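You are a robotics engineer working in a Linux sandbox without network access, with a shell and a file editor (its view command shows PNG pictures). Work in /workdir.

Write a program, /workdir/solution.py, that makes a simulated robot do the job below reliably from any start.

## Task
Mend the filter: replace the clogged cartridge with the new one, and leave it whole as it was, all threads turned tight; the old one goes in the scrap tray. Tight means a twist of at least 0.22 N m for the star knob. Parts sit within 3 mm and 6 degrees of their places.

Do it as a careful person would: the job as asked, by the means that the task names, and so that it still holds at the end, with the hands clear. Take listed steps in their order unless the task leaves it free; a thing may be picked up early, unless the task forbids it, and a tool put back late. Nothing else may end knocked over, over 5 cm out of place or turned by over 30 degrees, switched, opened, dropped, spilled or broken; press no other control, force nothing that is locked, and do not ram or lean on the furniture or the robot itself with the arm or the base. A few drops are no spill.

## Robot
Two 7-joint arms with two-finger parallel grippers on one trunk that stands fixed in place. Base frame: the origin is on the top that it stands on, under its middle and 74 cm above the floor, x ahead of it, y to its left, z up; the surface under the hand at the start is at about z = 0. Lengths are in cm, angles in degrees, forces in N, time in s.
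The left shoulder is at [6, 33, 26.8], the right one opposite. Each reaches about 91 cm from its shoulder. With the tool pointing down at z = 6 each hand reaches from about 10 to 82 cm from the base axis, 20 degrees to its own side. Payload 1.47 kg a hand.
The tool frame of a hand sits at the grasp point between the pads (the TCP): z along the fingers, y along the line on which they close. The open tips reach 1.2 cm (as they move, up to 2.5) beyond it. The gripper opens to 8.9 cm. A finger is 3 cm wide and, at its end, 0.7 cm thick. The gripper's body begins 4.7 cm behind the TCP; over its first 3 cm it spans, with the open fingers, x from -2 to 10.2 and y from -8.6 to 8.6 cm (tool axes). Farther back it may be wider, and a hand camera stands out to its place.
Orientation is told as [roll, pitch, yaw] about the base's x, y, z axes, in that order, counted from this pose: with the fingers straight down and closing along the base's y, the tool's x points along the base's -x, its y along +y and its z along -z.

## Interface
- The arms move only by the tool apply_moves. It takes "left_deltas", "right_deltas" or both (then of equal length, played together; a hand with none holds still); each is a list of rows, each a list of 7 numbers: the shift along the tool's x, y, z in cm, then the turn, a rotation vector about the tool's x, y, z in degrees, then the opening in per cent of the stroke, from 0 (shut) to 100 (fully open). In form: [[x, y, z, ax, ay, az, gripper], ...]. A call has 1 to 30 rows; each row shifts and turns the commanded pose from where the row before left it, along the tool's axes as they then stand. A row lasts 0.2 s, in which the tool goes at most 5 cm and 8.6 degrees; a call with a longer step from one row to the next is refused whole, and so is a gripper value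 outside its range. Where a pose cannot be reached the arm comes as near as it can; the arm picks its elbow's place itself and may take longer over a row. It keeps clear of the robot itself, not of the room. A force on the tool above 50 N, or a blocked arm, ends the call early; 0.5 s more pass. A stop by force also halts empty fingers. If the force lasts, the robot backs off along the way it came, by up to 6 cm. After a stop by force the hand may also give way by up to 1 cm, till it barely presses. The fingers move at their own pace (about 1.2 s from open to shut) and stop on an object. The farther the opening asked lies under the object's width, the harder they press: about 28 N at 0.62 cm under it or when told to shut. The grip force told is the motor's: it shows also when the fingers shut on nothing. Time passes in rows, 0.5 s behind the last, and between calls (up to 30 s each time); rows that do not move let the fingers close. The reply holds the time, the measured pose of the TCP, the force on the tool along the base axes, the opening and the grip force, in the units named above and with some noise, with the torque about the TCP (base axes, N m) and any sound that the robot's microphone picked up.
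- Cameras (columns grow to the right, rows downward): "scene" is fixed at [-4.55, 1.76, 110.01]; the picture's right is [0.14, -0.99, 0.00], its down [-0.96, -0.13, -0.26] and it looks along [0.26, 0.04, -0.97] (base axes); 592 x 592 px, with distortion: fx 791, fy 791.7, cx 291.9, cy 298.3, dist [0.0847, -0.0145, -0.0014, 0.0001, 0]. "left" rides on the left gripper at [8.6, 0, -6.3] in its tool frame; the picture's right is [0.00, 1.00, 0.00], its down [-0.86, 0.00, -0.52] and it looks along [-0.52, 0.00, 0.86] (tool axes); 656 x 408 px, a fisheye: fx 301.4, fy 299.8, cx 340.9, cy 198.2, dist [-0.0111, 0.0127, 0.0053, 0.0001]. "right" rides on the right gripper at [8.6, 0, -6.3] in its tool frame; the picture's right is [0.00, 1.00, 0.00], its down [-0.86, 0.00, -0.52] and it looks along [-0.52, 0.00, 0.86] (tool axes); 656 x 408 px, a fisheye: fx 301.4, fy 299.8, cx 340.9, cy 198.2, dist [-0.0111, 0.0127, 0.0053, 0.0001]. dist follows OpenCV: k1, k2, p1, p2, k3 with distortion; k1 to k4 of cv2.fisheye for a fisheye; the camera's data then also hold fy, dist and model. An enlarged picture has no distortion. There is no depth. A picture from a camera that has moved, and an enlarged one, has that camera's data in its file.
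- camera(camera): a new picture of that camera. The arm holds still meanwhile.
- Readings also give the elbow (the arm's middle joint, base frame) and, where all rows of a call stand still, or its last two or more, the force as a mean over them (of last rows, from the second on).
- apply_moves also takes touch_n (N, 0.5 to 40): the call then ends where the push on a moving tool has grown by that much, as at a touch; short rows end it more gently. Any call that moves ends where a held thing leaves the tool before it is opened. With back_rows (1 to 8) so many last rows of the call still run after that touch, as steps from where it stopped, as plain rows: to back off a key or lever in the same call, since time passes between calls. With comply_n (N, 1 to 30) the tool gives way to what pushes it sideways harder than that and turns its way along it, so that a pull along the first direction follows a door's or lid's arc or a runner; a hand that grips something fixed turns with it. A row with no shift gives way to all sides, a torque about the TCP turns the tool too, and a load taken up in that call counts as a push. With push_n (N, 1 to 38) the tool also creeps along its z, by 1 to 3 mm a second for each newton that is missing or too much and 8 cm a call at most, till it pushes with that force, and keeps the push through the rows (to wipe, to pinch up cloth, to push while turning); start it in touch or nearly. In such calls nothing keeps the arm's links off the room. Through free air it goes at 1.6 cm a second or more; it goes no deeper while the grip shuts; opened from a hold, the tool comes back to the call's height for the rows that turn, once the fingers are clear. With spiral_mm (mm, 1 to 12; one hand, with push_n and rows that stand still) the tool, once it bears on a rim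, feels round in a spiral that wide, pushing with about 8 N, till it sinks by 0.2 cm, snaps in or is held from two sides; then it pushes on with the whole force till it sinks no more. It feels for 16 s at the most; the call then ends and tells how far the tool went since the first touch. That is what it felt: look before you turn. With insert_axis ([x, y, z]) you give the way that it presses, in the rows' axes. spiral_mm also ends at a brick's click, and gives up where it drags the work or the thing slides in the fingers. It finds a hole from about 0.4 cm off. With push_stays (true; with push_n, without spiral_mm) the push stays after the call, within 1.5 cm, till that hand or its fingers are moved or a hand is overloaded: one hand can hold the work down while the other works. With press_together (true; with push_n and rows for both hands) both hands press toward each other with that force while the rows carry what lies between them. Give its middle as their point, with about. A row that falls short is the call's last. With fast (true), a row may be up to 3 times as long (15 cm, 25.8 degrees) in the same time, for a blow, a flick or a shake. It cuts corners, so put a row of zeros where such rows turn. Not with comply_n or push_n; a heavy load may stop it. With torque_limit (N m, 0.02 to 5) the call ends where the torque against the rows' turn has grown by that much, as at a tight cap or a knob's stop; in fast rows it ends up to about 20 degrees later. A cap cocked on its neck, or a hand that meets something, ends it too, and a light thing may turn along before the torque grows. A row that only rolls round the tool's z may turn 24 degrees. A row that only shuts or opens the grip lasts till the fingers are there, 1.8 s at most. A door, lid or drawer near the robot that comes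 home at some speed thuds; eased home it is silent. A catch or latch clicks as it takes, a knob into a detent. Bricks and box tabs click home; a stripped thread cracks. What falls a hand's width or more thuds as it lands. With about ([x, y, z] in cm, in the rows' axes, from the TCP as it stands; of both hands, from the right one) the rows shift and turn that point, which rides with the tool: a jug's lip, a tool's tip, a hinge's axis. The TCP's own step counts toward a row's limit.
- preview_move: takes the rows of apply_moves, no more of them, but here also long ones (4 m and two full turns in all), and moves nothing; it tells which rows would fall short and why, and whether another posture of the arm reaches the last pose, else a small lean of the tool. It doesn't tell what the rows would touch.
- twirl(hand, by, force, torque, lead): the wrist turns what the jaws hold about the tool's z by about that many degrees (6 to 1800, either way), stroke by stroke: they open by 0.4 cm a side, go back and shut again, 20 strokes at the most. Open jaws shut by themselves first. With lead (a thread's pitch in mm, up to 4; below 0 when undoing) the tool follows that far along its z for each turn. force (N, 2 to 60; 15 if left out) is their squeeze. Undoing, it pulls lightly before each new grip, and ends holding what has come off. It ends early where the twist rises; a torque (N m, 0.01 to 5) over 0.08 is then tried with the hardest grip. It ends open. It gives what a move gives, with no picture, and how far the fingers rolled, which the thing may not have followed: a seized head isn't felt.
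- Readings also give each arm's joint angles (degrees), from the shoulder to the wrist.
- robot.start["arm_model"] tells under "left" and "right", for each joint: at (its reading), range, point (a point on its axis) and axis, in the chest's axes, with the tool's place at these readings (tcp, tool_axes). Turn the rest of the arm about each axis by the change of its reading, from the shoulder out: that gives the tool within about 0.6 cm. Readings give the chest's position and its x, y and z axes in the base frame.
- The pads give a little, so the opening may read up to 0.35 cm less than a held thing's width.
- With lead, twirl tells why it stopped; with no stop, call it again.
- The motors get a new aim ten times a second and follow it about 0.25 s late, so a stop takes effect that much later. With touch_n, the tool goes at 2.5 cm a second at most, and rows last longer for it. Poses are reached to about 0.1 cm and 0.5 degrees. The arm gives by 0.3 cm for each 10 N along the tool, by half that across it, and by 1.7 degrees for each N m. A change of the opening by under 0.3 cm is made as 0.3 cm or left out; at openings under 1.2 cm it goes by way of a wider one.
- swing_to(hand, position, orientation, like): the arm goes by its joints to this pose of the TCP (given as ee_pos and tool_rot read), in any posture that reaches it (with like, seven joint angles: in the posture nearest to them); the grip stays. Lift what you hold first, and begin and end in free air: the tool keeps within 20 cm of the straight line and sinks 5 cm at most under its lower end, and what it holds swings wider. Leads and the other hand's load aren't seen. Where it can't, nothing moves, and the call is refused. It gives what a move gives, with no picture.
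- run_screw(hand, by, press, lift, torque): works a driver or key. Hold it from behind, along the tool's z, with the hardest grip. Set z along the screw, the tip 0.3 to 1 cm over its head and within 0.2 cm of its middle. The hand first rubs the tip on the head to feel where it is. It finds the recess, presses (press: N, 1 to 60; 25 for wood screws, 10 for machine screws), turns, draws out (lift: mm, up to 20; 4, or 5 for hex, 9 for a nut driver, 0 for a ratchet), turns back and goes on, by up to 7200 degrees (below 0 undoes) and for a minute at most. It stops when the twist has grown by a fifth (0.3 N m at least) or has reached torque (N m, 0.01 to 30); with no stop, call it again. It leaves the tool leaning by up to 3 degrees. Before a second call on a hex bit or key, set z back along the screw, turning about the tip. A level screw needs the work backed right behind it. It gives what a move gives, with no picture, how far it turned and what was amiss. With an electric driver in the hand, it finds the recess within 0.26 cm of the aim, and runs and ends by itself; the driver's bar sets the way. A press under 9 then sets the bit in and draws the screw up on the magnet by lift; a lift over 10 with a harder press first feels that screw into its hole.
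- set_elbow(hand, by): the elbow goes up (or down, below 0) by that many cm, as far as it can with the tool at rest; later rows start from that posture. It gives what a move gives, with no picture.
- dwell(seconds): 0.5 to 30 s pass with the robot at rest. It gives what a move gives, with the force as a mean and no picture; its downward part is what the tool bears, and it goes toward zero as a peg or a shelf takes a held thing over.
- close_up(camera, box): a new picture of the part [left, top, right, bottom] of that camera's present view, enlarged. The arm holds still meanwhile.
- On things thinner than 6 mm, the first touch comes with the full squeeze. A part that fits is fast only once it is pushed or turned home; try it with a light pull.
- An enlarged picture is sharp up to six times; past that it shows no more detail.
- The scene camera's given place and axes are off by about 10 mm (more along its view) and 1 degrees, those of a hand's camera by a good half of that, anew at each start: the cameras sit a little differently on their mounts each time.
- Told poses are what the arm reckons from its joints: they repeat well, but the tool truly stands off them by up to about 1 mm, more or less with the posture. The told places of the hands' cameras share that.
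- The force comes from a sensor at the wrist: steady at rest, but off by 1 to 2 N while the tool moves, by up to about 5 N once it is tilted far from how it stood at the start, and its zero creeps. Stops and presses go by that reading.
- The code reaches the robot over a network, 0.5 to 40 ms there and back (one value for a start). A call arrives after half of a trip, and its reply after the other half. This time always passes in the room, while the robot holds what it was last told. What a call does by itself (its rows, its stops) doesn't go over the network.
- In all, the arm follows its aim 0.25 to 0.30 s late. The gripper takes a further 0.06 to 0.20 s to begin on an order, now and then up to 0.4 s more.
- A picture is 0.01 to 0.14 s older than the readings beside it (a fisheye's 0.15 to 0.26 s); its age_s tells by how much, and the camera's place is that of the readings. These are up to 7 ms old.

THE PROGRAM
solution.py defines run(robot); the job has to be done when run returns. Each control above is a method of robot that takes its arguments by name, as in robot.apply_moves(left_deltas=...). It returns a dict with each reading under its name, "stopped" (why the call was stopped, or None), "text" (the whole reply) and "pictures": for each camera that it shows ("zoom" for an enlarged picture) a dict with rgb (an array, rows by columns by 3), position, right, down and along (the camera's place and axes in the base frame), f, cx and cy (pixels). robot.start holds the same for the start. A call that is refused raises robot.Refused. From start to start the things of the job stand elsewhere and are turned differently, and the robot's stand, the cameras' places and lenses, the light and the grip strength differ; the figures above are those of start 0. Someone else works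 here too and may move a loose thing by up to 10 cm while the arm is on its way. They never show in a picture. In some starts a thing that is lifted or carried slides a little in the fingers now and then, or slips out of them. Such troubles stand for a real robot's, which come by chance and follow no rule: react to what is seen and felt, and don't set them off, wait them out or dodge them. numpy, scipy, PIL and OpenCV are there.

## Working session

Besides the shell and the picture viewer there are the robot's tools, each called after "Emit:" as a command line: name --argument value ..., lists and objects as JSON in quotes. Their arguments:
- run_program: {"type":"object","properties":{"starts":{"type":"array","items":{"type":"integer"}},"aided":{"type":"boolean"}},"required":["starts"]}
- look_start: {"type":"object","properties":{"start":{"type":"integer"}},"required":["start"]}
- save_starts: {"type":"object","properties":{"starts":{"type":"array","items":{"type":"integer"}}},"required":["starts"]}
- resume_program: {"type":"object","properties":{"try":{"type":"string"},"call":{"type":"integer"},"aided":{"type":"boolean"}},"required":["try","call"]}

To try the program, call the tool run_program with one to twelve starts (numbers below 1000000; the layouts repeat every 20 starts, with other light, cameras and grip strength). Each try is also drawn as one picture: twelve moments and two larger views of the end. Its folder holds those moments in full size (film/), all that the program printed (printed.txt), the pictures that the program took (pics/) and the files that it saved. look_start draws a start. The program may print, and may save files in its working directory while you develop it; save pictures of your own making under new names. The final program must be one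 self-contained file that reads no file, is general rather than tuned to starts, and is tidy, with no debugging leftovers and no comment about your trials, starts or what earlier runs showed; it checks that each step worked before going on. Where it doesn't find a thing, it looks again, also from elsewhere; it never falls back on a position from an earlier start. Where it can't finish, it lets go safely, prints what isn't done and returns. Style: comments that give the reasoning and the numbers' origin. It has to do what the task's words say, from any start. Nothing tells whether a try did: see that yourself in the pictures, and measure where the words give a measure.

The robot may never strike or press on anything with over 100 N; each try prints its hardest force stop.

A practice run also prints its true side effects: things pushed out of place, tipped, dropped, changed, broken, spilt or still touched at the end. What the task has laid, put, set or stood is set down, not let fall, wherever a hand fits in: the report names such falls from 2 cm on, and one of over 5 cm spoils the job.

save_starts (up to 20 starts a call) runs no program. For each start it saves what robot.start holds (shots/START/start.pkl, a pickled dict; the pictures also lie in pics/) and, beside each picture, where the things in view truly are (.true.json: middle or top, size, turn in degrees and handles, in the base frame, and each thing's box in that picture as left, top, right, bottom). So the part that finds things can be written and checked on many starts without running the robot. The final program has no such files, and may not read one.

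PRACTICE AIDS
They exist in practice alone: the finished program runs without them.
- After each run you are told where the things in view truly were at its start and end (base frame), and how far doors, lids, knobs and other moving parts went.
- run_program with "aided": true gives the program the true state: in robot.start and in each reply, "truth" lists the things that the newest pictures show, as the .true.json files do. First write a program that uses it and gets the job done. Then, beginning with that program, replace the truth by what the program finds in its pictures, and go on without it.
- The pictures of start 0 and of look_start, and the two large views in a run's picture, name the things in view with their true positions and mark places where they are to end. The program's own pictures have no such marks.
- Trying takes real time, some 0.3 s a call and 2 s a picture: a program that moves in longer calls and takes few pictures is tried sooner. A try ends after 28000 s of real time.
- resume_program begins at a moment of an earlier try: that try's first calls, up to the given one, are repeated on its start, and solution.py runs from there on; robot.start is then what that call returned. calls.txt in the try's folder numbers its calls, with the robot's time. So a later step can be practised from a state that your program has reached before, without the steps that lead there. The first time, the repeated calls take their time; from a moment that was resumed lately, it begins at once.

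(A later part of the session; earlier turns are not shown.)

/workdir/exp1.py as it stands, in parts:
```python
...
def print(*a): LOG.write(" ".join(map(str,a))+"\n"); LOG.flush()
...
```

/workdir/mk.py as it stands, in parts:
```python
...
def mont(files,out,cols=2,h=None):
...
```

```bash
cd /workdir; ls; ls src runs; wc -l src/*.py; cat src/00_head.py src/10_view.py
```

```text
cal.pkl
cal.py
dl.py
dv.py
exp1.py
geo.py
lib0.py
mk.py
mont.py
pics
runs
shots
solution.py
src
start0
v
runs:
002_start0
003_start0
004_start0
005_start0
006_start0
007_start0
008_start0
009_start0
010_start2
011_start1
011_start2
011_start3
011_start4
011_start5
011_start7
012_start0
012_start10
012_start11
012_start13
012_start14
012_start15
012_start17
012_start18
012_start6
012_start9

src:
00_head.py
10_view.py
20_shape.py
40_hand.py
   10 src/00_head.py
  137 src/10_view.py
  147 src/20_shape.py
  191 src/40_hand.py
  485 total
from functools import cached_property
from itertools import product

import cv2
import numpy as np
from scipy.optimize import least_squares
from scipy.spatial.transform import Rotation

STROKE = 8.88
NEAREST, FARTHEST = 18.5, 68.0
# --------------------------------------------------------------------------
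# Poses and pictures
# --------------------------------------------------------------------------

UP = np.array([0.0, 0.0, 1.0])
FINGERS_DOWN = np.diag([-1.0, 1.0, -1.0])  # the tool's axes at roll, pitch, yaw = 0


class Trouble(Exception):
    """A step failed in a way that trying again will not put right."""


def wrap(angle, period=360.0):
    return (angle + period / 2) % period - period / 2


def heading(vector):
    return np.degrees(np.arctan2(vector[1], vector[0]))


def direction(angle):
    return np.array([np.cos(np.radians(angle)), np.sin(np.radians(angle)), 0.0])


def unit(vector):
    return vector / np.linalg.norm(vector, axis=-1, keepdims=True)


def at_height(point, z):
    return np.array([point[0], point[1], z], float)


def apart(a, b):
    """The level distance between two places."""
    return float(np.hypot(a[0] - b[0], a[1] - b[1]))


def turned(rotation_vector):
    return Rotation.from_rotvec(rotation_vector, degrees=True).as_matrix()


def turn_of(matrix):
    return Rotation.from_matrix(matrix).as_rotvec(degrees=True)


def tool_down(yaw, lean=0.0):
    """Fingers down, the camera on the side away from yaw; lean raises the camera."""
    return turned(UP * yaw) @ FINGERS_DOWN @ turned([0, lean, 0])


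def yaw_of(tool):
    """The yaw of a tool, from its closing line, which stays level when it leans."""
    return wrap(heading(tool[:, 1]) - 90)


class View:
    """A picture with its camera. mount corrects the camera's told place (cm) and
    turn (degrees), both in the camera's own axes."""

    def __init__(self, picture, mount=np.zeros(6)):
        told = np.array([picture["right"], picture["down"], picture["along"]], float)
        self.picture = picture
        self.rgb = picture["rgb"]
        self.position = np.array(picture["position"]) + mount[:3] @ told
        self.axes = turned(mount[3:]) @ told

    def project(self, points):
        """Base-frame points (..., 3) to pixels (..., 2); far outside if behind."""
        lens = self.picture
        x, y, z = np.moveaxis((points - self.position) @ self.axes.T, -1, 0)
        if lens.get("model") == "fisheye":
            r = np.hypot(x, y) + 1e-9
            angle = np.arctan2(r, z)
            scale = angle * np.polyval([*lens["dist"][::-1], 1], angle ** 2) / r
            hidden = angle > 1.05  # the fisheye's image circle ends near 62 degrees
        else:
            scale = 1 / np.maximum(z, 1e-3)
            r2 = (x * x + y * y) * scale ** 2
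            hidden = r2 > 9
            if "dist" in lens:
                hidden = r2 > 1  # beyond the picture, where the polynomial folds back
                scale = scale * (1 + lens["dist"][0] * r2 + lens["dist"][1] * r2 ** 2)
        pixels = np.stack([lens["cx"] + lens["f"] * x * scale,
                           lens["cy"] + lens.get("fy", lens["f"]) * y * scale], -1)
        return np.where(hidden[..., None], -1e4, pixels)

    def shows(self, pixels, margin=2):
        rows, columns = self.rgb.shape[:2]
        return ((pixels >= margin) & (pixels <= np.array([columns, rows]) - 1 - margin)).all(-1)

    def from_above(self, image, plan, z):
        """The image as it would look from straight above if all of it lay at height z."""
        return sample(image, self.project(plan.points(z)))

    @cached_property
    def colours(self):
        """Masks by hue and saturation. Whatever the light, the bench top stays near hue
        190 and saturation 0.5, the cover near hue 222 and the tray near hue 0."""
        smooth = cv2.GaussianBlur(self.rgb, (0, 0), 0.8).astype(np.float32) / 255
        hue, saturation, value = cv2.split(cv2.cvtColor(smooth, cv2.COLOR_RGB2HSV))
        bench = (hue > 165) & (hue < 206) & (saturation > 0.32) & (value > 0.12)
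        level = np.median(value[bench]) if bench.any() else 0.5
        masks = {
            "bench": bench & (value > 0.4 * level),
            "blue": (hue > 210) & (hue < 245) & (saturation > 0.45) & (value > 0.3 * level),
            "red": (np.abs(wrap(hue)) < 15) & (saturation > 0.35) & (value > 0.3 * level),
            "pale": (saturation < 0.27) & (value > 0.85 * level),
            "dark": (saturation < 0.33) & (value < 0.8 * level) | (value < 0.25 * level),
        }
        return {name: mask.astype(np.float32) for name, mask in masks.items()}


def sample(image, pixels):
    """The image at a 2-D array of pixels, interpolated; 0 outside."""
    pixels = pixels.astype(np.float32)
    return cv2.remap(image, pixels[..., 0], pixels[..., 1], cv2.INTER_LINEAR)


class Plan:
    """A square of the bench as a grid: x runs along the columns, y along the rows."""

    def __init__(self, centre, half, cell):
        self.cell = cell
        self.corner = np.array(centre[:2], float) - half
        self.size = int(round(2 * half / cell)) + 1

    def points(self, z):
        columns, rows = np.meshgrid(np.arange(self.size), np.arange(self.size))
        return np.dstack([self.place(np.dstack([columns, rows])), np.full(rows.shape, z)])

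    def place(self, cells):
        return self.corner + np.asarray(cells) * self.cell

    def cells(self, places):
        return (np.asarray(places)[..., :2] - self.corner) / self.cell
```

```bash
cd /workdir; cat src/20_shape.py src/40_hand.py
```

```text
# --------------------------------------------------------------------------
# Measuring a part: its edges are laid on those in a picture
# --------------------------------------------------------------------------

class Pose:
    """Where a part is: the middle of its foot, and its axes (z through its top)."""

    def __init__(self, foot, axes=np.eye(3)):
        self.foot, self.axes = np.array(foot, float), axes

    def __call__(self, points):
        return self.foot + np.asarray(points) @ self.axes.T

    @property
    def tilt(self):
        return np.degrees(np.arccos(np.clip(self.axes[2, 2], -1, 1)))

    def moved(self, step, frame, pivot):
        """Shifted by step[:3] and turned by step[3:6] about a point of its own, both along
        the axes of frame, and spun by step[6] about its own axis."""
        axes = turned(frame @ step[3:6]) @ self.axes @ turned(UP * step[6])
        return Pose(self(pivot) + frame @ step[:3] - axes @ pivot, axes)

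    def seen_from(self, position, axes):
        return Pose((self.foot - position) @ axes, axes.T @ self.axes)

    def carried_by(self, position, axes):
        return Pose(position + axes @ self.foot, axes @ self.axes)


def edge(outline, z, face):
    """Edge points along a closed, anticlockwise outline at a height, as rows of
    point, tangent and the normals of the two faces that meet there. face is +1 for the
    rim of a top, -1 for that of an underside, and 0 where only the wall shows."""
    points = np.c_[outline, np.full(len(outline), z)]
    tangents = unit(np.roll(points, -1, 0) - np.roll(points, 1, 0))
    walls = np.cross(tangents, UP)
    return np.stack([points, tangents, walls, walls * (face == 0) + face * UP], 1)


def ring(radius, count, x=0.0, lobe=0.0):
    angles = np.linspace(0, 2 * np.pi, count, endpoint=False)
    radii = radius + lobe * np.cos(6 * angles)
    return np.c_[x + radii * np.cos(angles), radii * np.sin(angles)]


def hole(radius, count, z, x=0.0):
    """The rim of a hole in a top: it shows only from above."""
    rim = edge(ring(radius, count, x), z, 1)
    rim[:, 2] = UP
    return rim


class Shape:
    """A part's edges, and discs (height, radius) of it that hide edges behind them."""

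    def __init__(self, edges, discs):
        self.edges, self.discs = np.concatenate(edges), discs

    def outline(self, view, pose):
        """Pixels and normals of the edges at a pose, and which of them can be seen."""
        points, tangents, walls, faces = np.moveaxis(self.edges, 1, 0)
        sight = (view.position - pose.foot) @ pose.axes - points
        seen = np.maximum((unit(sight) * walls).sum(1), (unit(sight) * faces).sum(1)) > 0.1
        for z, radius in self.discs:
            share = (z - points[:, 2]) / sight[:, 2]
            through = np.hypot(*(points + share[:, None] * sight)[:, :2].T) < radius
            seen &= ~(through & (share > 1e-3) & (share < 1))
        pixels = view.project(pose(points))
        along = view.project(pose(points + 0.01 * tangents)) - pixels + 1e-9
        return pixels, unit(along[:, ::-1] * [1, -1]), seen & view.shows(pixels)


class EdgeFit:
    """Finds the pose at which a shape's edges lie on those of a picture. Poses are
    steps from a guess, as Pose.moved takes them."""

    def __init__(self, view, shape, guess, pivot, frame=np.eye(3)):
        self.view, self.shape = view, shape
        self.pose_at = lambda step: guess.moved(step, frame, pivot)
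        # The logarithm makes an edge on the black knob count like one on the white cap.
        self.image = np.log(view.rgb.astype(np.float32) + 25)
        ends = view.project(guess(pivot) + np.outer([0, 0.1], view.axes[0]))
        self.scale = 10 * np.linalg.norm(ends[1] - ends[0])  # pixels to the cm at the part

    def slopes(self, blur):
        """How the three colours change per cm across and down the blurred picture."""
        smooth = cv2.GaussianBlur(self.image, (0, 0), max(0.8, blur * self.scale))
        return [cv2.Sobel(smooth, cv2.CV_32F, *order, scale=self.scale / 8) for order in ((1, 0), (0, 1))]

    @staticmethod
    def strength(slopes, pixels, normals):
        across, down = (sample(slope, pixels) for slope in slopes)
        return np.linalg.norm(across * normals[..., :1] + down * normals[..., 1:], axis=-1)

    def search(self, ranges, keep):
        """The best few steps on a grid; ranges maps an index of the step to its values."""
        steps = np.zeros((np.prod([len(values) for values in ranges.values()]), 7))
        steps[:, list(ranges)] = list(product(*ranges.values()))
        slopes = self.slopes(0.07)
        scores = []
        for step in steps:
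            pixels, normals, seen = self.shape.outline(self.view, self.pose_at(step))
            strength = self.strength(slopes, pixels[None], normals[None])[0]
            scores.append((np.tanh(strength / 1.5) * seen).sum() / max(seen.sum(), 30))
        return steps[np.argsort(scores)[::-1][:keep]]

    def refine(self, step, leeway, slopes):
        """Draw each edge point to the nearest strong edge, in an ever narrower band.
        leeway is how far each part of the step may be expected to go; 0 holds it."""
        step, free = step.copy(), np.flatnonzero(leeway)
        for band in (0.25, 0.15, 0.1, 0.06, 0.06):
            pixels, normals, seen = self.shape.outline(self.view, self.pose_at(step))
            if seen.sum() < 20:
                return 0.0, step
            points, pixels, normals = self.shape.edges[seen, 0], pixels[seen], normals[seen]
            offsets = np.linspace(-band, band, 41)
            lines = pixels[:, None] + self.scale * offsets[:, None] * normals[:, None]
            strength = self.strength(slopes, lines, normals[:, None])
            peak = (strength * np.exp(-(offsets / band) ** 2)).argmax(1)
            rows = np.arange(len(peak))
            found, weight = lines[rows, peak], np.tanh(strength[rows, peak] / 2.5)

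            def gaps(values):
                step[free] = values
                shift = self.view.project(self.pose_at(step)(points)) - found
                return (shift * normals).sum(1) / self.scale

            # Edges are good to about 0.2 mm; those farther off belong to something else.
            step[free] = least_squares(
                lambda values: np.r_[gaps(values) * weight / 0.02, values / leeway[free]],
                step[free], loss="soft_l1", x_scale=leeway[free], max_nfev=8).x
        return float((weight * np.exp(-(gaps(step[free]) / 0.04) ** 2)).mean()), step

    def best(self, ranges, leeway, keep=4):
        """The best pose, and the share of its edges that the picture bears out."""
        slopes = self.slopes(0.02)
        score, step = max((self.refine(step, np.array(leeway, float), slopes)
                           for step in self.search(ranges, keep)), key=lambda fit: fit[0])
        return self.pose_at(step), score


def spread(reach, step):
    count = int(np.ceil(reach / step))
    return np.arange(-count, count + 1) * step


# --------------------------------------------------------------------------
# One arm with its gripper and camera
# --------------------------------------------------------------------------

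class Hand:
    """Moves an arm by absolute poses, and takes pictures with its camera."""

    def __init__(self, robot, side):
        self.robot, self.side = robot, side
        self.model = {key: np.array(value) for key, value in robot.start["arm_model"][side].items()}
        self.chest = np.array(robot.start["chest position"])
        self.shoulder = self.chest + self.model["point"][0]
        self.read(robot.start, trust=1)
        self.opening = min(100.0, 100 * self.gap / STROKE)
        self.mount = np.zeros(6)
        self.lens = robot.start["pictures"][side]
        self.lens_tool = self.position, self.tool

    def read(self, reply, trust):
        """Take in a reply. Rows start from the commanded pose, which is never told and
        lies up to 1 mm off the measured one; so it is tracked here, and drawn toward
        the measured pose by the share trust."""
        self.reply = reply
        self.position = np.array(reply[self.side + "_ee_pos"], float)
        turn = Rotation.from_euler("xyz", reply[self.side + "_tool_rot"], degrees=True)
        self.tool = turn.as_matrix() @ FINGERS_DOWN
        self.gap = reply[self.side + "_finger_gap"]
        self.joints = np.array(reply[self.side + "_joint angles"])
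        self.force = np.array(reply.get(self.side + "_mean force") or reply[self.side + "_force"])
        self.torque = np.array(reply[self.side + "_ft_torque"])
        if trust == 1:
            self.aim, self.aim_tool = self.position, self.tool
        else:
            self.aim = self.aim + trust * (self.position - self.aim)
            self.aim_tool = self.aim_tool @ turned(trust * turn_of(self.aim_tool.T @ self.tool))
        return reply["stopped"]

    # Where the arm can go

    def forward(self, joints):
        """The TCP and the tool's axes at these joint angles."""
        model = self.model
        rotation, shift = np.eye(3), self.chest
        for step, point in zip(turned(unit(model["axis"]) * (joints - model["at"])[:, None]),
                               model["point"]):
            shift, rotation = shift + rotation @ (point - step @ point), rotation @ step
        return shift + rotation @ model["tcp"], rotation @ model["tool_axes"].T

    def posture(self, position, tool):
        """Joint angles for a pose with the elbow up, which keeps the links off the bench
        and the mast; None where there are none."""
        def miss(joints):
            reached, axes = self.forward(joints)
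            return np.r_[reached - position, turn_of(axes.T @ tool), 0.01 * joints[2]]

        low, high = self.model["range"].T + [[1], [-1]]
        sense = np.sign(self.model["axis"][0][2])
        guess = [sense * self.bearing(position), 0, 0, 120, 0, 60,
                 -sense * self.twist(position, yaw_of(tool))]
        fit = least_squares(miss, np.clip(guess, low + 1, high - 1), bounds=(low, high), max_nfev=40)
        return fit.x if np.abs(fit.fun[:6]).max() < 0.1 else None

    def bearing(self, position):
        return heading(position[:2] - self.shoulder[:2])

    def twist(self, position, yaw):
        """How far the last joint stands from its middle, where the camera is on the side
        away from the shoulder."""
        return wrap(yaw - self.bearing(position) - 180)

    def yaw_for(self, position, twist):
        return wrap(self.bearing(position) + 180 + twist)

    def ease(self, position):
        """How far a place lies inside the ring that the fingers reach pointing down."""
        radius = apart(position, self.shoulder)
        return min(radius - NEAREST, FARTHEST - radius)

    # Moving

    def follow(self, poses, still=0, **options):
        """Play one row for each pose; tells why it was stopped, if it was."""
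        poses = poses + poses[-1:] * still
        for first in range(0, len(poses), 30):
            rows = []
            for position, tool in poses[first:first + 30]:
                shift = (position - self.aim) @ self.aim_tool
                rows.append([*shift.tolist(), *turn_of(self.aim_tool.T @ tool).tolist(), self.opening])
                self.aim, self.aim_tool = position, tool
            reply = self.robot.apply_moves(**{self.side + "_deltas": rows}, **options)
            lost = reply["stopped"] or np.linalg.norm(reply[self.side + "_ee_pos"] - self.aim) > 0.3
            if self.read(reply, trust=1 if lost or "push_n" in options else 0.3):
                break
        return self.reply["stopped"]

    def move(self, position, tool=None, step=2.0, **options):
        """Go in a straight line, by step cm a row at the most."""
        tool = self.aim_tool if tool is None else tool
        shift, turn = position - self.aim, turn_of(self.aim_tool.T @ tool)
        rows = int(max(np.linalg.norm(shift) / step, np.linalg.norm(turn) / 8)) + 1
        return self.follow([(self.aim + share * shift, self.aim_tool @ turned(share * turn))
                            for share in np.arange(1, rows + 1) / rows], **options)

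    def settle(self, position, tool):
        """Go to a pose and correct for the joints' play, to 0.4 mm where it can."""
        for _ in range(4):
            self.move(position, tool, step=1.0, still=1)
            if apart(self.position, position) < 0.04:
                break

    def rise(self, z):
        if self.position[2] < z - 0.3:
            self.move(at_height(self.aim, z))

    def travel(self, position, tool, over):
        """Go up to the height over, across, and end at the pose's yaw and lean above its
        place. The last joint turns the way that does not pass its end, and the way
        bends round the shoulder where it would come too near."""
        self.rise(over)
        start, end = self.aim, at_height(position, max(over, position[2]))
        twists = self.twist(start, yaw_of(self.aim_tool)), self.twist(end, yaw_of(tool))
        leans = [turn_of(tool_down(yaw_of(axes)).T @ axes) for axes in (self.aim_tool, tool)]
        nearest = min(apart(start, self.shoulder), apart(end, self.shoulder), NEAREST + 6)
        way = []
        for share in np.linspace(0, 1, 201):
            place = start + share * (end - start)
            place = place + direction(self.bearing(place)) * max(0, nearest - apart(place, self.shoulder))
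            yaw = self.yaw_for(place, twists[0] + share * (twists[1] - twists[0]))
            way.append((place, tool_down(yaw) @ turned(leans[0] + share * (leans[1] - leans[0]))))
        # Rows of about 2.5 cm or 6 degrees, shorter at both ends so that nothing is jerked.
        cost = np.cumsum([0] + [max(np.linalg.norm(b[0] - a[0]) / 2.5,
                                    np.linalg.norm(turn_of(a[1].T @ b[1])) / 5)
                                for a, b in zip(way, way[1:])])
        rows = int(cost[-1]) + 2
        shares = np.arange(1, rows + 1) / rows
        shares = shares - 0.3 * np.sin(2 * np.pi * shares) / (2 * np.pi)
        picks = np.minimum(np.searchsorted(cost, shares * cost[-1]), 200)
        self.follow([way[index] for index in picks[:-1]] + [(end, tool)])
        # Rows let the elbow wander; a move by the joints puts it back up.
        joints = self.posture(end, tool)
        if not self.is_at(end, tool) or joints is not None and np.abs(joints - self.joints)[2:].max() > 30:
            self.swing(end, tool)

    def swing(self, position, tool):
        """Go by the joints into the elbow-up posture."""
        joints = self.posture(position, tool)
        orientation = Rotation.from_matrix(tool @ FINGERS_DOWN).as_euler("xyz", degrees=True)
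        try:
            reply = self.robot.swing_to(hand=self.side, position=position.tolist(),
                                        orientation=orientation.tolist(),
                                        like=(self.joints if joints is None else joints).tolist())
        except self.robot.Refused as refusal:
            raise Trouble(f"the {self.side} arm cannot get to {position.round()}: {refusal}")
        self.read(reply, trust=1)
        if not self.is_at(position, tool):
            raise Trouble(f"the {self.side} arm was stopped on its way to {position.round()}")
        self.aim, self.aim_tool = position, tool

    def is_at(self, position, tool):
        return (np.linalg.norm(self.position - position) < 0.5
                and np.linalg.norm(turn_of(self.tool.T @ tool)) < 2)

    def grip(self, gap):
        """Open to a gap in cm, or shut with 0, and wait till the fingers are there."""
        self.opening = min(100.0, 100 * gap / STROKE)
        self.follow([(self.aim, self.aim_tool)])
        self.follow([(self.aim, self.aim_tool)])

    # Looking

    def rest(self):
        """A picture is up to 0.26 s old, and has to be of the pose that is told with it."""
        self.read(self.robot.dwell(seconds=0.5), trust=0)

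    def look(self):
        self.rest()
        return View(self.robot.camera(camera=self.side)["pictures"][self.side], self.mount)

    def look_closely(self, points):
        """An enlarged picture that holds these base-frame points."""
        self.rest()
        position, tool = self.lens_tool
        as_at_first = position + (points - self.position) @ self.tool @ tool.T
        pixels = View(self.lens, self.mount).project(as_at_first)
        rows, columns = self.lens["rgb"].shape[:2]
        low = np.clip(pixels.min(0), 0, [columns - 60, rows - 60])
        high = np.clip(pixels.max(0), low + 59, [columns - 1, rows - 1])
        box = [int(value) for value in (*low, *high)]
        return View(self.robot.close_up(camera=self.side, box=box)["pictures"]["zoom"], self.mount)
```

```bash
cd /workdir; cat dl.py dv.py mk.py exp1.py cal.py
```

```text
import glob,time
for f in sorted(glob.glob('/workdir/src/[0-3]*.py')): exec(open(f).read())
from dv import *
from mk import mont
def overlay(view,shape,pose,gamma=0.6,im=None,col=(0,0,255)):
    if im is None: im=(255*(view.rgb/255.)**gamma).astype(np.uint8)[...,::-1].copy()
    px,n,seen=shape.outline(view,pose)
    for p in px[seen]: cv2.circle(im,(int(round(p[0]*16)),int(round(p[1]*16))),20,col,-1,cv2.LINE_AA,4)
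    return im
RUNS=sorted(glob.glob('/workdir/runs/01[12]_start*'),key=lambda r:int(r.split('start')[1]))
def snum(r): return int(r.split('start')[1])
import numpy as np, cv2, pickle, json, glob, os
def load_pic(path):
    path=path.replace('.png','')
    d=json.load(open(path+'.json')); d['rgb']=cv2.imread(path+'.png')[...,::-1].copy(); return d
def truth(s):
    T={}
    for c in ['scene','left','right']:
        for t in json.load(open(f'/workdir/shots/{s%20}/pics/000_{c}.true.json'))['things']:
            if 'centre' in t and t['name']!='star knob': T[t['name']]=t
    return T
def proj(p,P):
    P=np.atleast_2d(P); v=(P-p['position'])@np.array([p['right'],p['down'],p['along']]).T
    m=p.get('model'); k=p.get('dist')
    if m=='fisheye':
        r=np.hypot(v[:,0],v[:,1])+1e-9; t=np.arctan2(r,v[:,2]); s=t*(1+k[0]*t**2+k[1]*t**4+k[2]*t**6+k[3]*t**8)/r
        x,y=v[:,0]*s,v[:,1]*s
    else:
        x,y=v[:,0]/v[:,2],v[:,1]/v[:,2]
        if m: r2=x*x+y*y; s=1+k[0]*r2+k[1]*r2*r2; x,y=x*s,y*s
    return np.c_[p['cx']+p['f']*x,p['cy']+p.get('fy',p['f'])*y]
import sys,cv2,numpy as np
def mont(files,out,cols=2,h=None):
    ims=[cv2.imread(f) if isinstance(f,str) else f for f in files]
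    if h: ims=[cv2.resize(i,(int(i.shape[1]*h/i.shape[0]),h),interpolation=cv2.INTER_AREA) for i in ims]
    H=max(i.shape[0] for i in ims);W=max(i.shape[1] for i in ims)
    rows=(len(ims)+cols-1)//cols
    M=np.zeros((rows*H,cols*W,3),np.uint8)
    for k,i in enumerate(ims):
        i=i.copy()
        if isinstance(files[k],str): cv2.putText(i,files[k].split('/')[-1][:-4],(4,14),0,0.5,(0,255,255),1)
        M[k//cols*H:k//cols*H+i.shape[0],k%cols*W:k%cols*W+i.shape[1]]=i
    cv2.imwrite(out,M)
if __name__=='__main__':
    mont(sys.argv[3:],sys.argv[1],int(sys.argv[2]))
import json,pickle
LOG=open("log.txt","a")
def print(*a): LOG.write(" ".join(map(str,a))+"\n"); LOG.flush()
def cube(c,r,z0,z1): return np.array([[c[0]+a,c[1]+b,z] for a in(-r,r) for b in(-r,r) for z in (z0,z1)])
def run(robot):
    T={t['name']:t for t in robot.start['truth'] if 'centre' in t}
    def tt(r,n): return [(t['centre'],t['tilt']) for t in r.get('truth',[]) if t['name']==n]
    H={s:Hand(robot,s) for s in('left','right')}
    def park(h):
        p=at_height(h.shoulder+28*direction(55*np.sign(h.shoulder[1])),38); h.rise(38); h.swing(p,tool_down(h.yaw_for(p,0)))
    for h in H.values(): park(h)
    robot.camera(camera='scene')
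    F=np.array(T['filter cover']['centre']); ax=direction(T['filter cover']['yaw']); C=np.array(T['cartridge']['centre'])
    h=max(H.values(),key=lambda h:min(h.ease(F),h.ease(C)))
    print(h.side)
    p=at_height(F,34)
    h.swing(p,tool_down(h.yaw_for(p,-135)))
    for tw in(-135,-45,45,135):
        h.travel(p,tool_down(h.yaw_for(p,tw)),34); h.look()
    pts=np.vstack([cube(F+s*6.2*ax,2.5,13.5,13.5) for s in(-1,1)])
    for tw,z in((135,27),(65,20),(-5,24),(-75,20),(-135,24)):
        p=at_height(F,z); h.travel(p,tool_down(h.yaw_for(p,tw)),z); h.move(p); h.look_closely(pts)
    tool=tool_down(h.yaw_for(C,0))
    h.travel(at_height(C,13),tool,20); h.move(at_height(C,13)); h.look()
    C2=np.array(tt(h.reply,'cartridge')[0][0]); print('cartridge',C,C2)
    if apart(C,C2)>0.2:
        C=C2; h.travel(at_height(C,13),tool,13); h.look()
    h.look_closely(cube(C,3.5,0,6.4))
    h.grip(7.5); h.settle(at_height(C,5.5),tool); print(tt(h.reply,'cartridge')); h.grip(0)
    h.look_closely(cube(C,3.5,0,7))
    def log(tag): print(tag,h.reply['time'],h.position,h.gap,tt(h.reply,'cartridge'),h.reply['stopped'],[l for l in h.reply['text'].split('\n') if 'sound' in l or 'hear' in l])
    log('grasp'); h.rise(21); log('up')
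    t2=tool_down(heading(ax) if abs(h.twist(F,heading(ax)))<=90 else heading(ax)+180)
    h.travel(at_height(F,21),t2,21); log('over'); h.look_closely(cube(h.position,4,h.position[2]-7,h.position[2]+2)); h.look()
    h.travel(at_height(C,21),tool,21); log('back'); h.move(at_height(C,7)); log('low')
    h.look_closely(cube(h.position,4,h.position[2]-7,h.position[2]+2))
    h.move(at_height(C,4.5),step=0.25,touch_n=3); log('down'); h.grip(7.5); h.rise(15); h.look(); log('end')
from dl import *
KNOB=Shape([edge(ring(1.525,48,lobe=0.175),3.0,1),edge(ring(1.525,48,lobe=0.175),1.8,-1),hole(0.42,48,3.0),edge(ring(0.9,36),0,-1)],[(1.8,1.45),(3,1.35)])
out={}
for r in RUNS:
    s=snum(r); T=truth(s); F=np.array(T['filter cover']['centre']); ax=direction(T['filter cover']['yaw'])
    pics=[load_pic(f) for f in sorted(glob.glob(r+'/pics/*zoom.png'))[:5]]
    t0=time.time()
    px=[];sc=[]
    for p in pics:
        v=View(p)
        for e in(-1,1):
            g=Pose(at_height(F+e*6.2*ax,10.5),turned(UP*T['filter cover']['yaw']))
            pose,score=EdgeFit(v,KNOB,g,UP*3).best({0:spread(1.2,0.15),1:spread(1.2,0.15)},[3,3,2,2,2,0,30],keep=2)
            px.append(v.project(pose(UP*3))); sc.append(score)
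    px=np.array(px).reshape(5,2,2)
    def res(x):
        o=[]
        for p,q in zip(pics,px):
            v=View(p,x[:6]); P=np.array([[x[6],x[7],13.5]])+np.outer([-6.2,6.2],direction(x[8]))
            o.append(((v.project(P)-q)/p['f']*np.linalg.norm(P-v.position,axis=1)[:,None]).ravel())
        return np.concatenate(o)
    f=least_squares(res,[0,0,0,0,0,0,F[0],F[1],T['filter cover']['yaw']])
    print(s,f.x[:6].round(2),'F',(f.x[6:8]-F[:2]).round(3),round(f.x[8]-T['filter cover']['yaw'],2),'rms',round(f.fun.std(),3),round(abs(f.fun).max(),3),'sc',np.round([min(sc),np.mean(sc)],2),round(time.time()-t0,1))
    out[r]=f.x
pickle.dump(out,open('cal.pkl','wb'))
```

```bash
cd /workdir; ls runs/007_start0/pics/*.png | xargs -n1 basename | tr '\n' ' '; echo; ls runs/008_start0/pics/*.png | xargs -n1 basename| tr '\n' ' '; echo; ls runs/012_start9/pics/*.png | xargs -n1 basename| tr '\n' ' '; python mk.py v/a.png 3 runs/007_start0/pics/065*.png runs/007_start0/pics/068*.png runs/007_start0/pics/071*.png runs/007_start0/pics/076_zoom.png runs/007_start0/pics/083*.png runs/007_start0/pics/085*.png; python -c "
import cv2;i=cv2.imread('v/a.png');print(i.shape);cv2.imwrite('v/a.png',cv2.resize(i,None,fx=0.7,fy=0.7,interpolation=cv2.INTER_AREA))"
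```

```text
064_right.png 065_zoom.png 068_right.png 071_right.png 075_left.png 076_zoom.png 080_right.png 083_right.png 085_right.png 088_right.png 093_right.png 
103_right.png 106_right.png 111_right.png 113_right.png 116_right.png 122_right.png 124_right.png 127_right.png 135_right.png 137_right.png 
000_left.png 000_right.png 000_scene.png 005_scene.png 010_left.png 014_left.png 018_left.png 023_left.png 027_zoom.png 032_zoom.png 038_zoom.png 044_zoom.png 050_zoom.png 056_left.png 059_zoom.png 071_zoom.png 076_zoom.png 078_left.png 083_zoom.png 090_left.png (1312, 1968, 3)
```

View /workdir/start0/pics/000_scene.png

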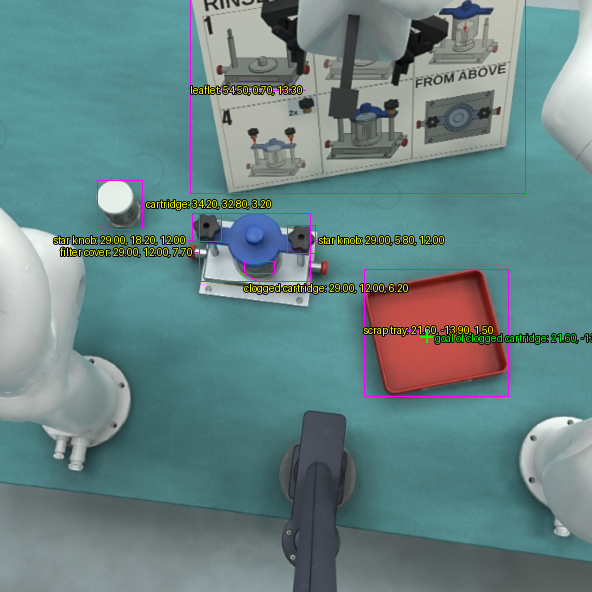

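View /workdir/v/a.png

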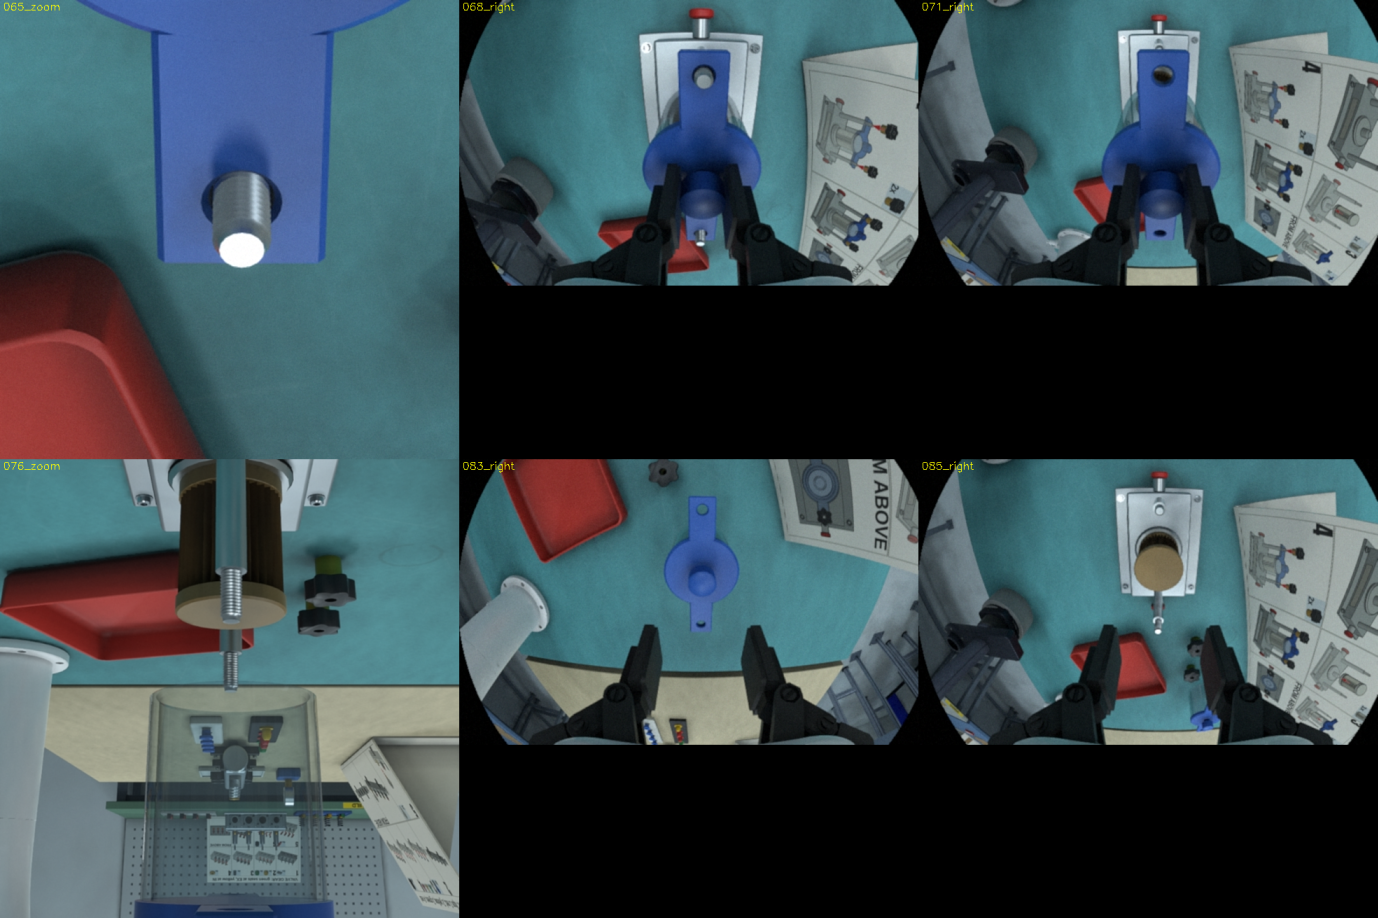

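```bash
cd /workdir; python -c "
from mk import mont
import glob
f=[glob.glob(p)[0] for p in ['runs/006_start0/pics/027_zoom.png','runs/006_start0/pics/035*.png','runs/006_start0/pics/036*.png','runs/008_start0/pics/135*.png','runs/012_start9/pics/056_left.png','runs/012_start9/pics/059_zoom.png','runs/012_start9/pics/071_zoom.png','runs/012_start9/pics/076_zoom.png','runs/012_start17/pics/0[78]*_zoom.png']]
print(f)
mont(f,'v/a.png',3,h=330)"
```

```text
['runs/006_start0/pics/027_zoom.png', 'runs/006_start0/pics/035_right.png', 'runs/006_start0/pics/036_zoom.png', 'runs/008_start0/pics/135_right.png', 'runs/012_start9/pics/056_left.png', 'runs/012_start9/pics/059_zoom.png', 'runs/012_start9/pics/071_zoom.png', 'runs/012_start9/pics/076_zoom.png', 'runs/012_start17/pics/079_zoom.png']
```

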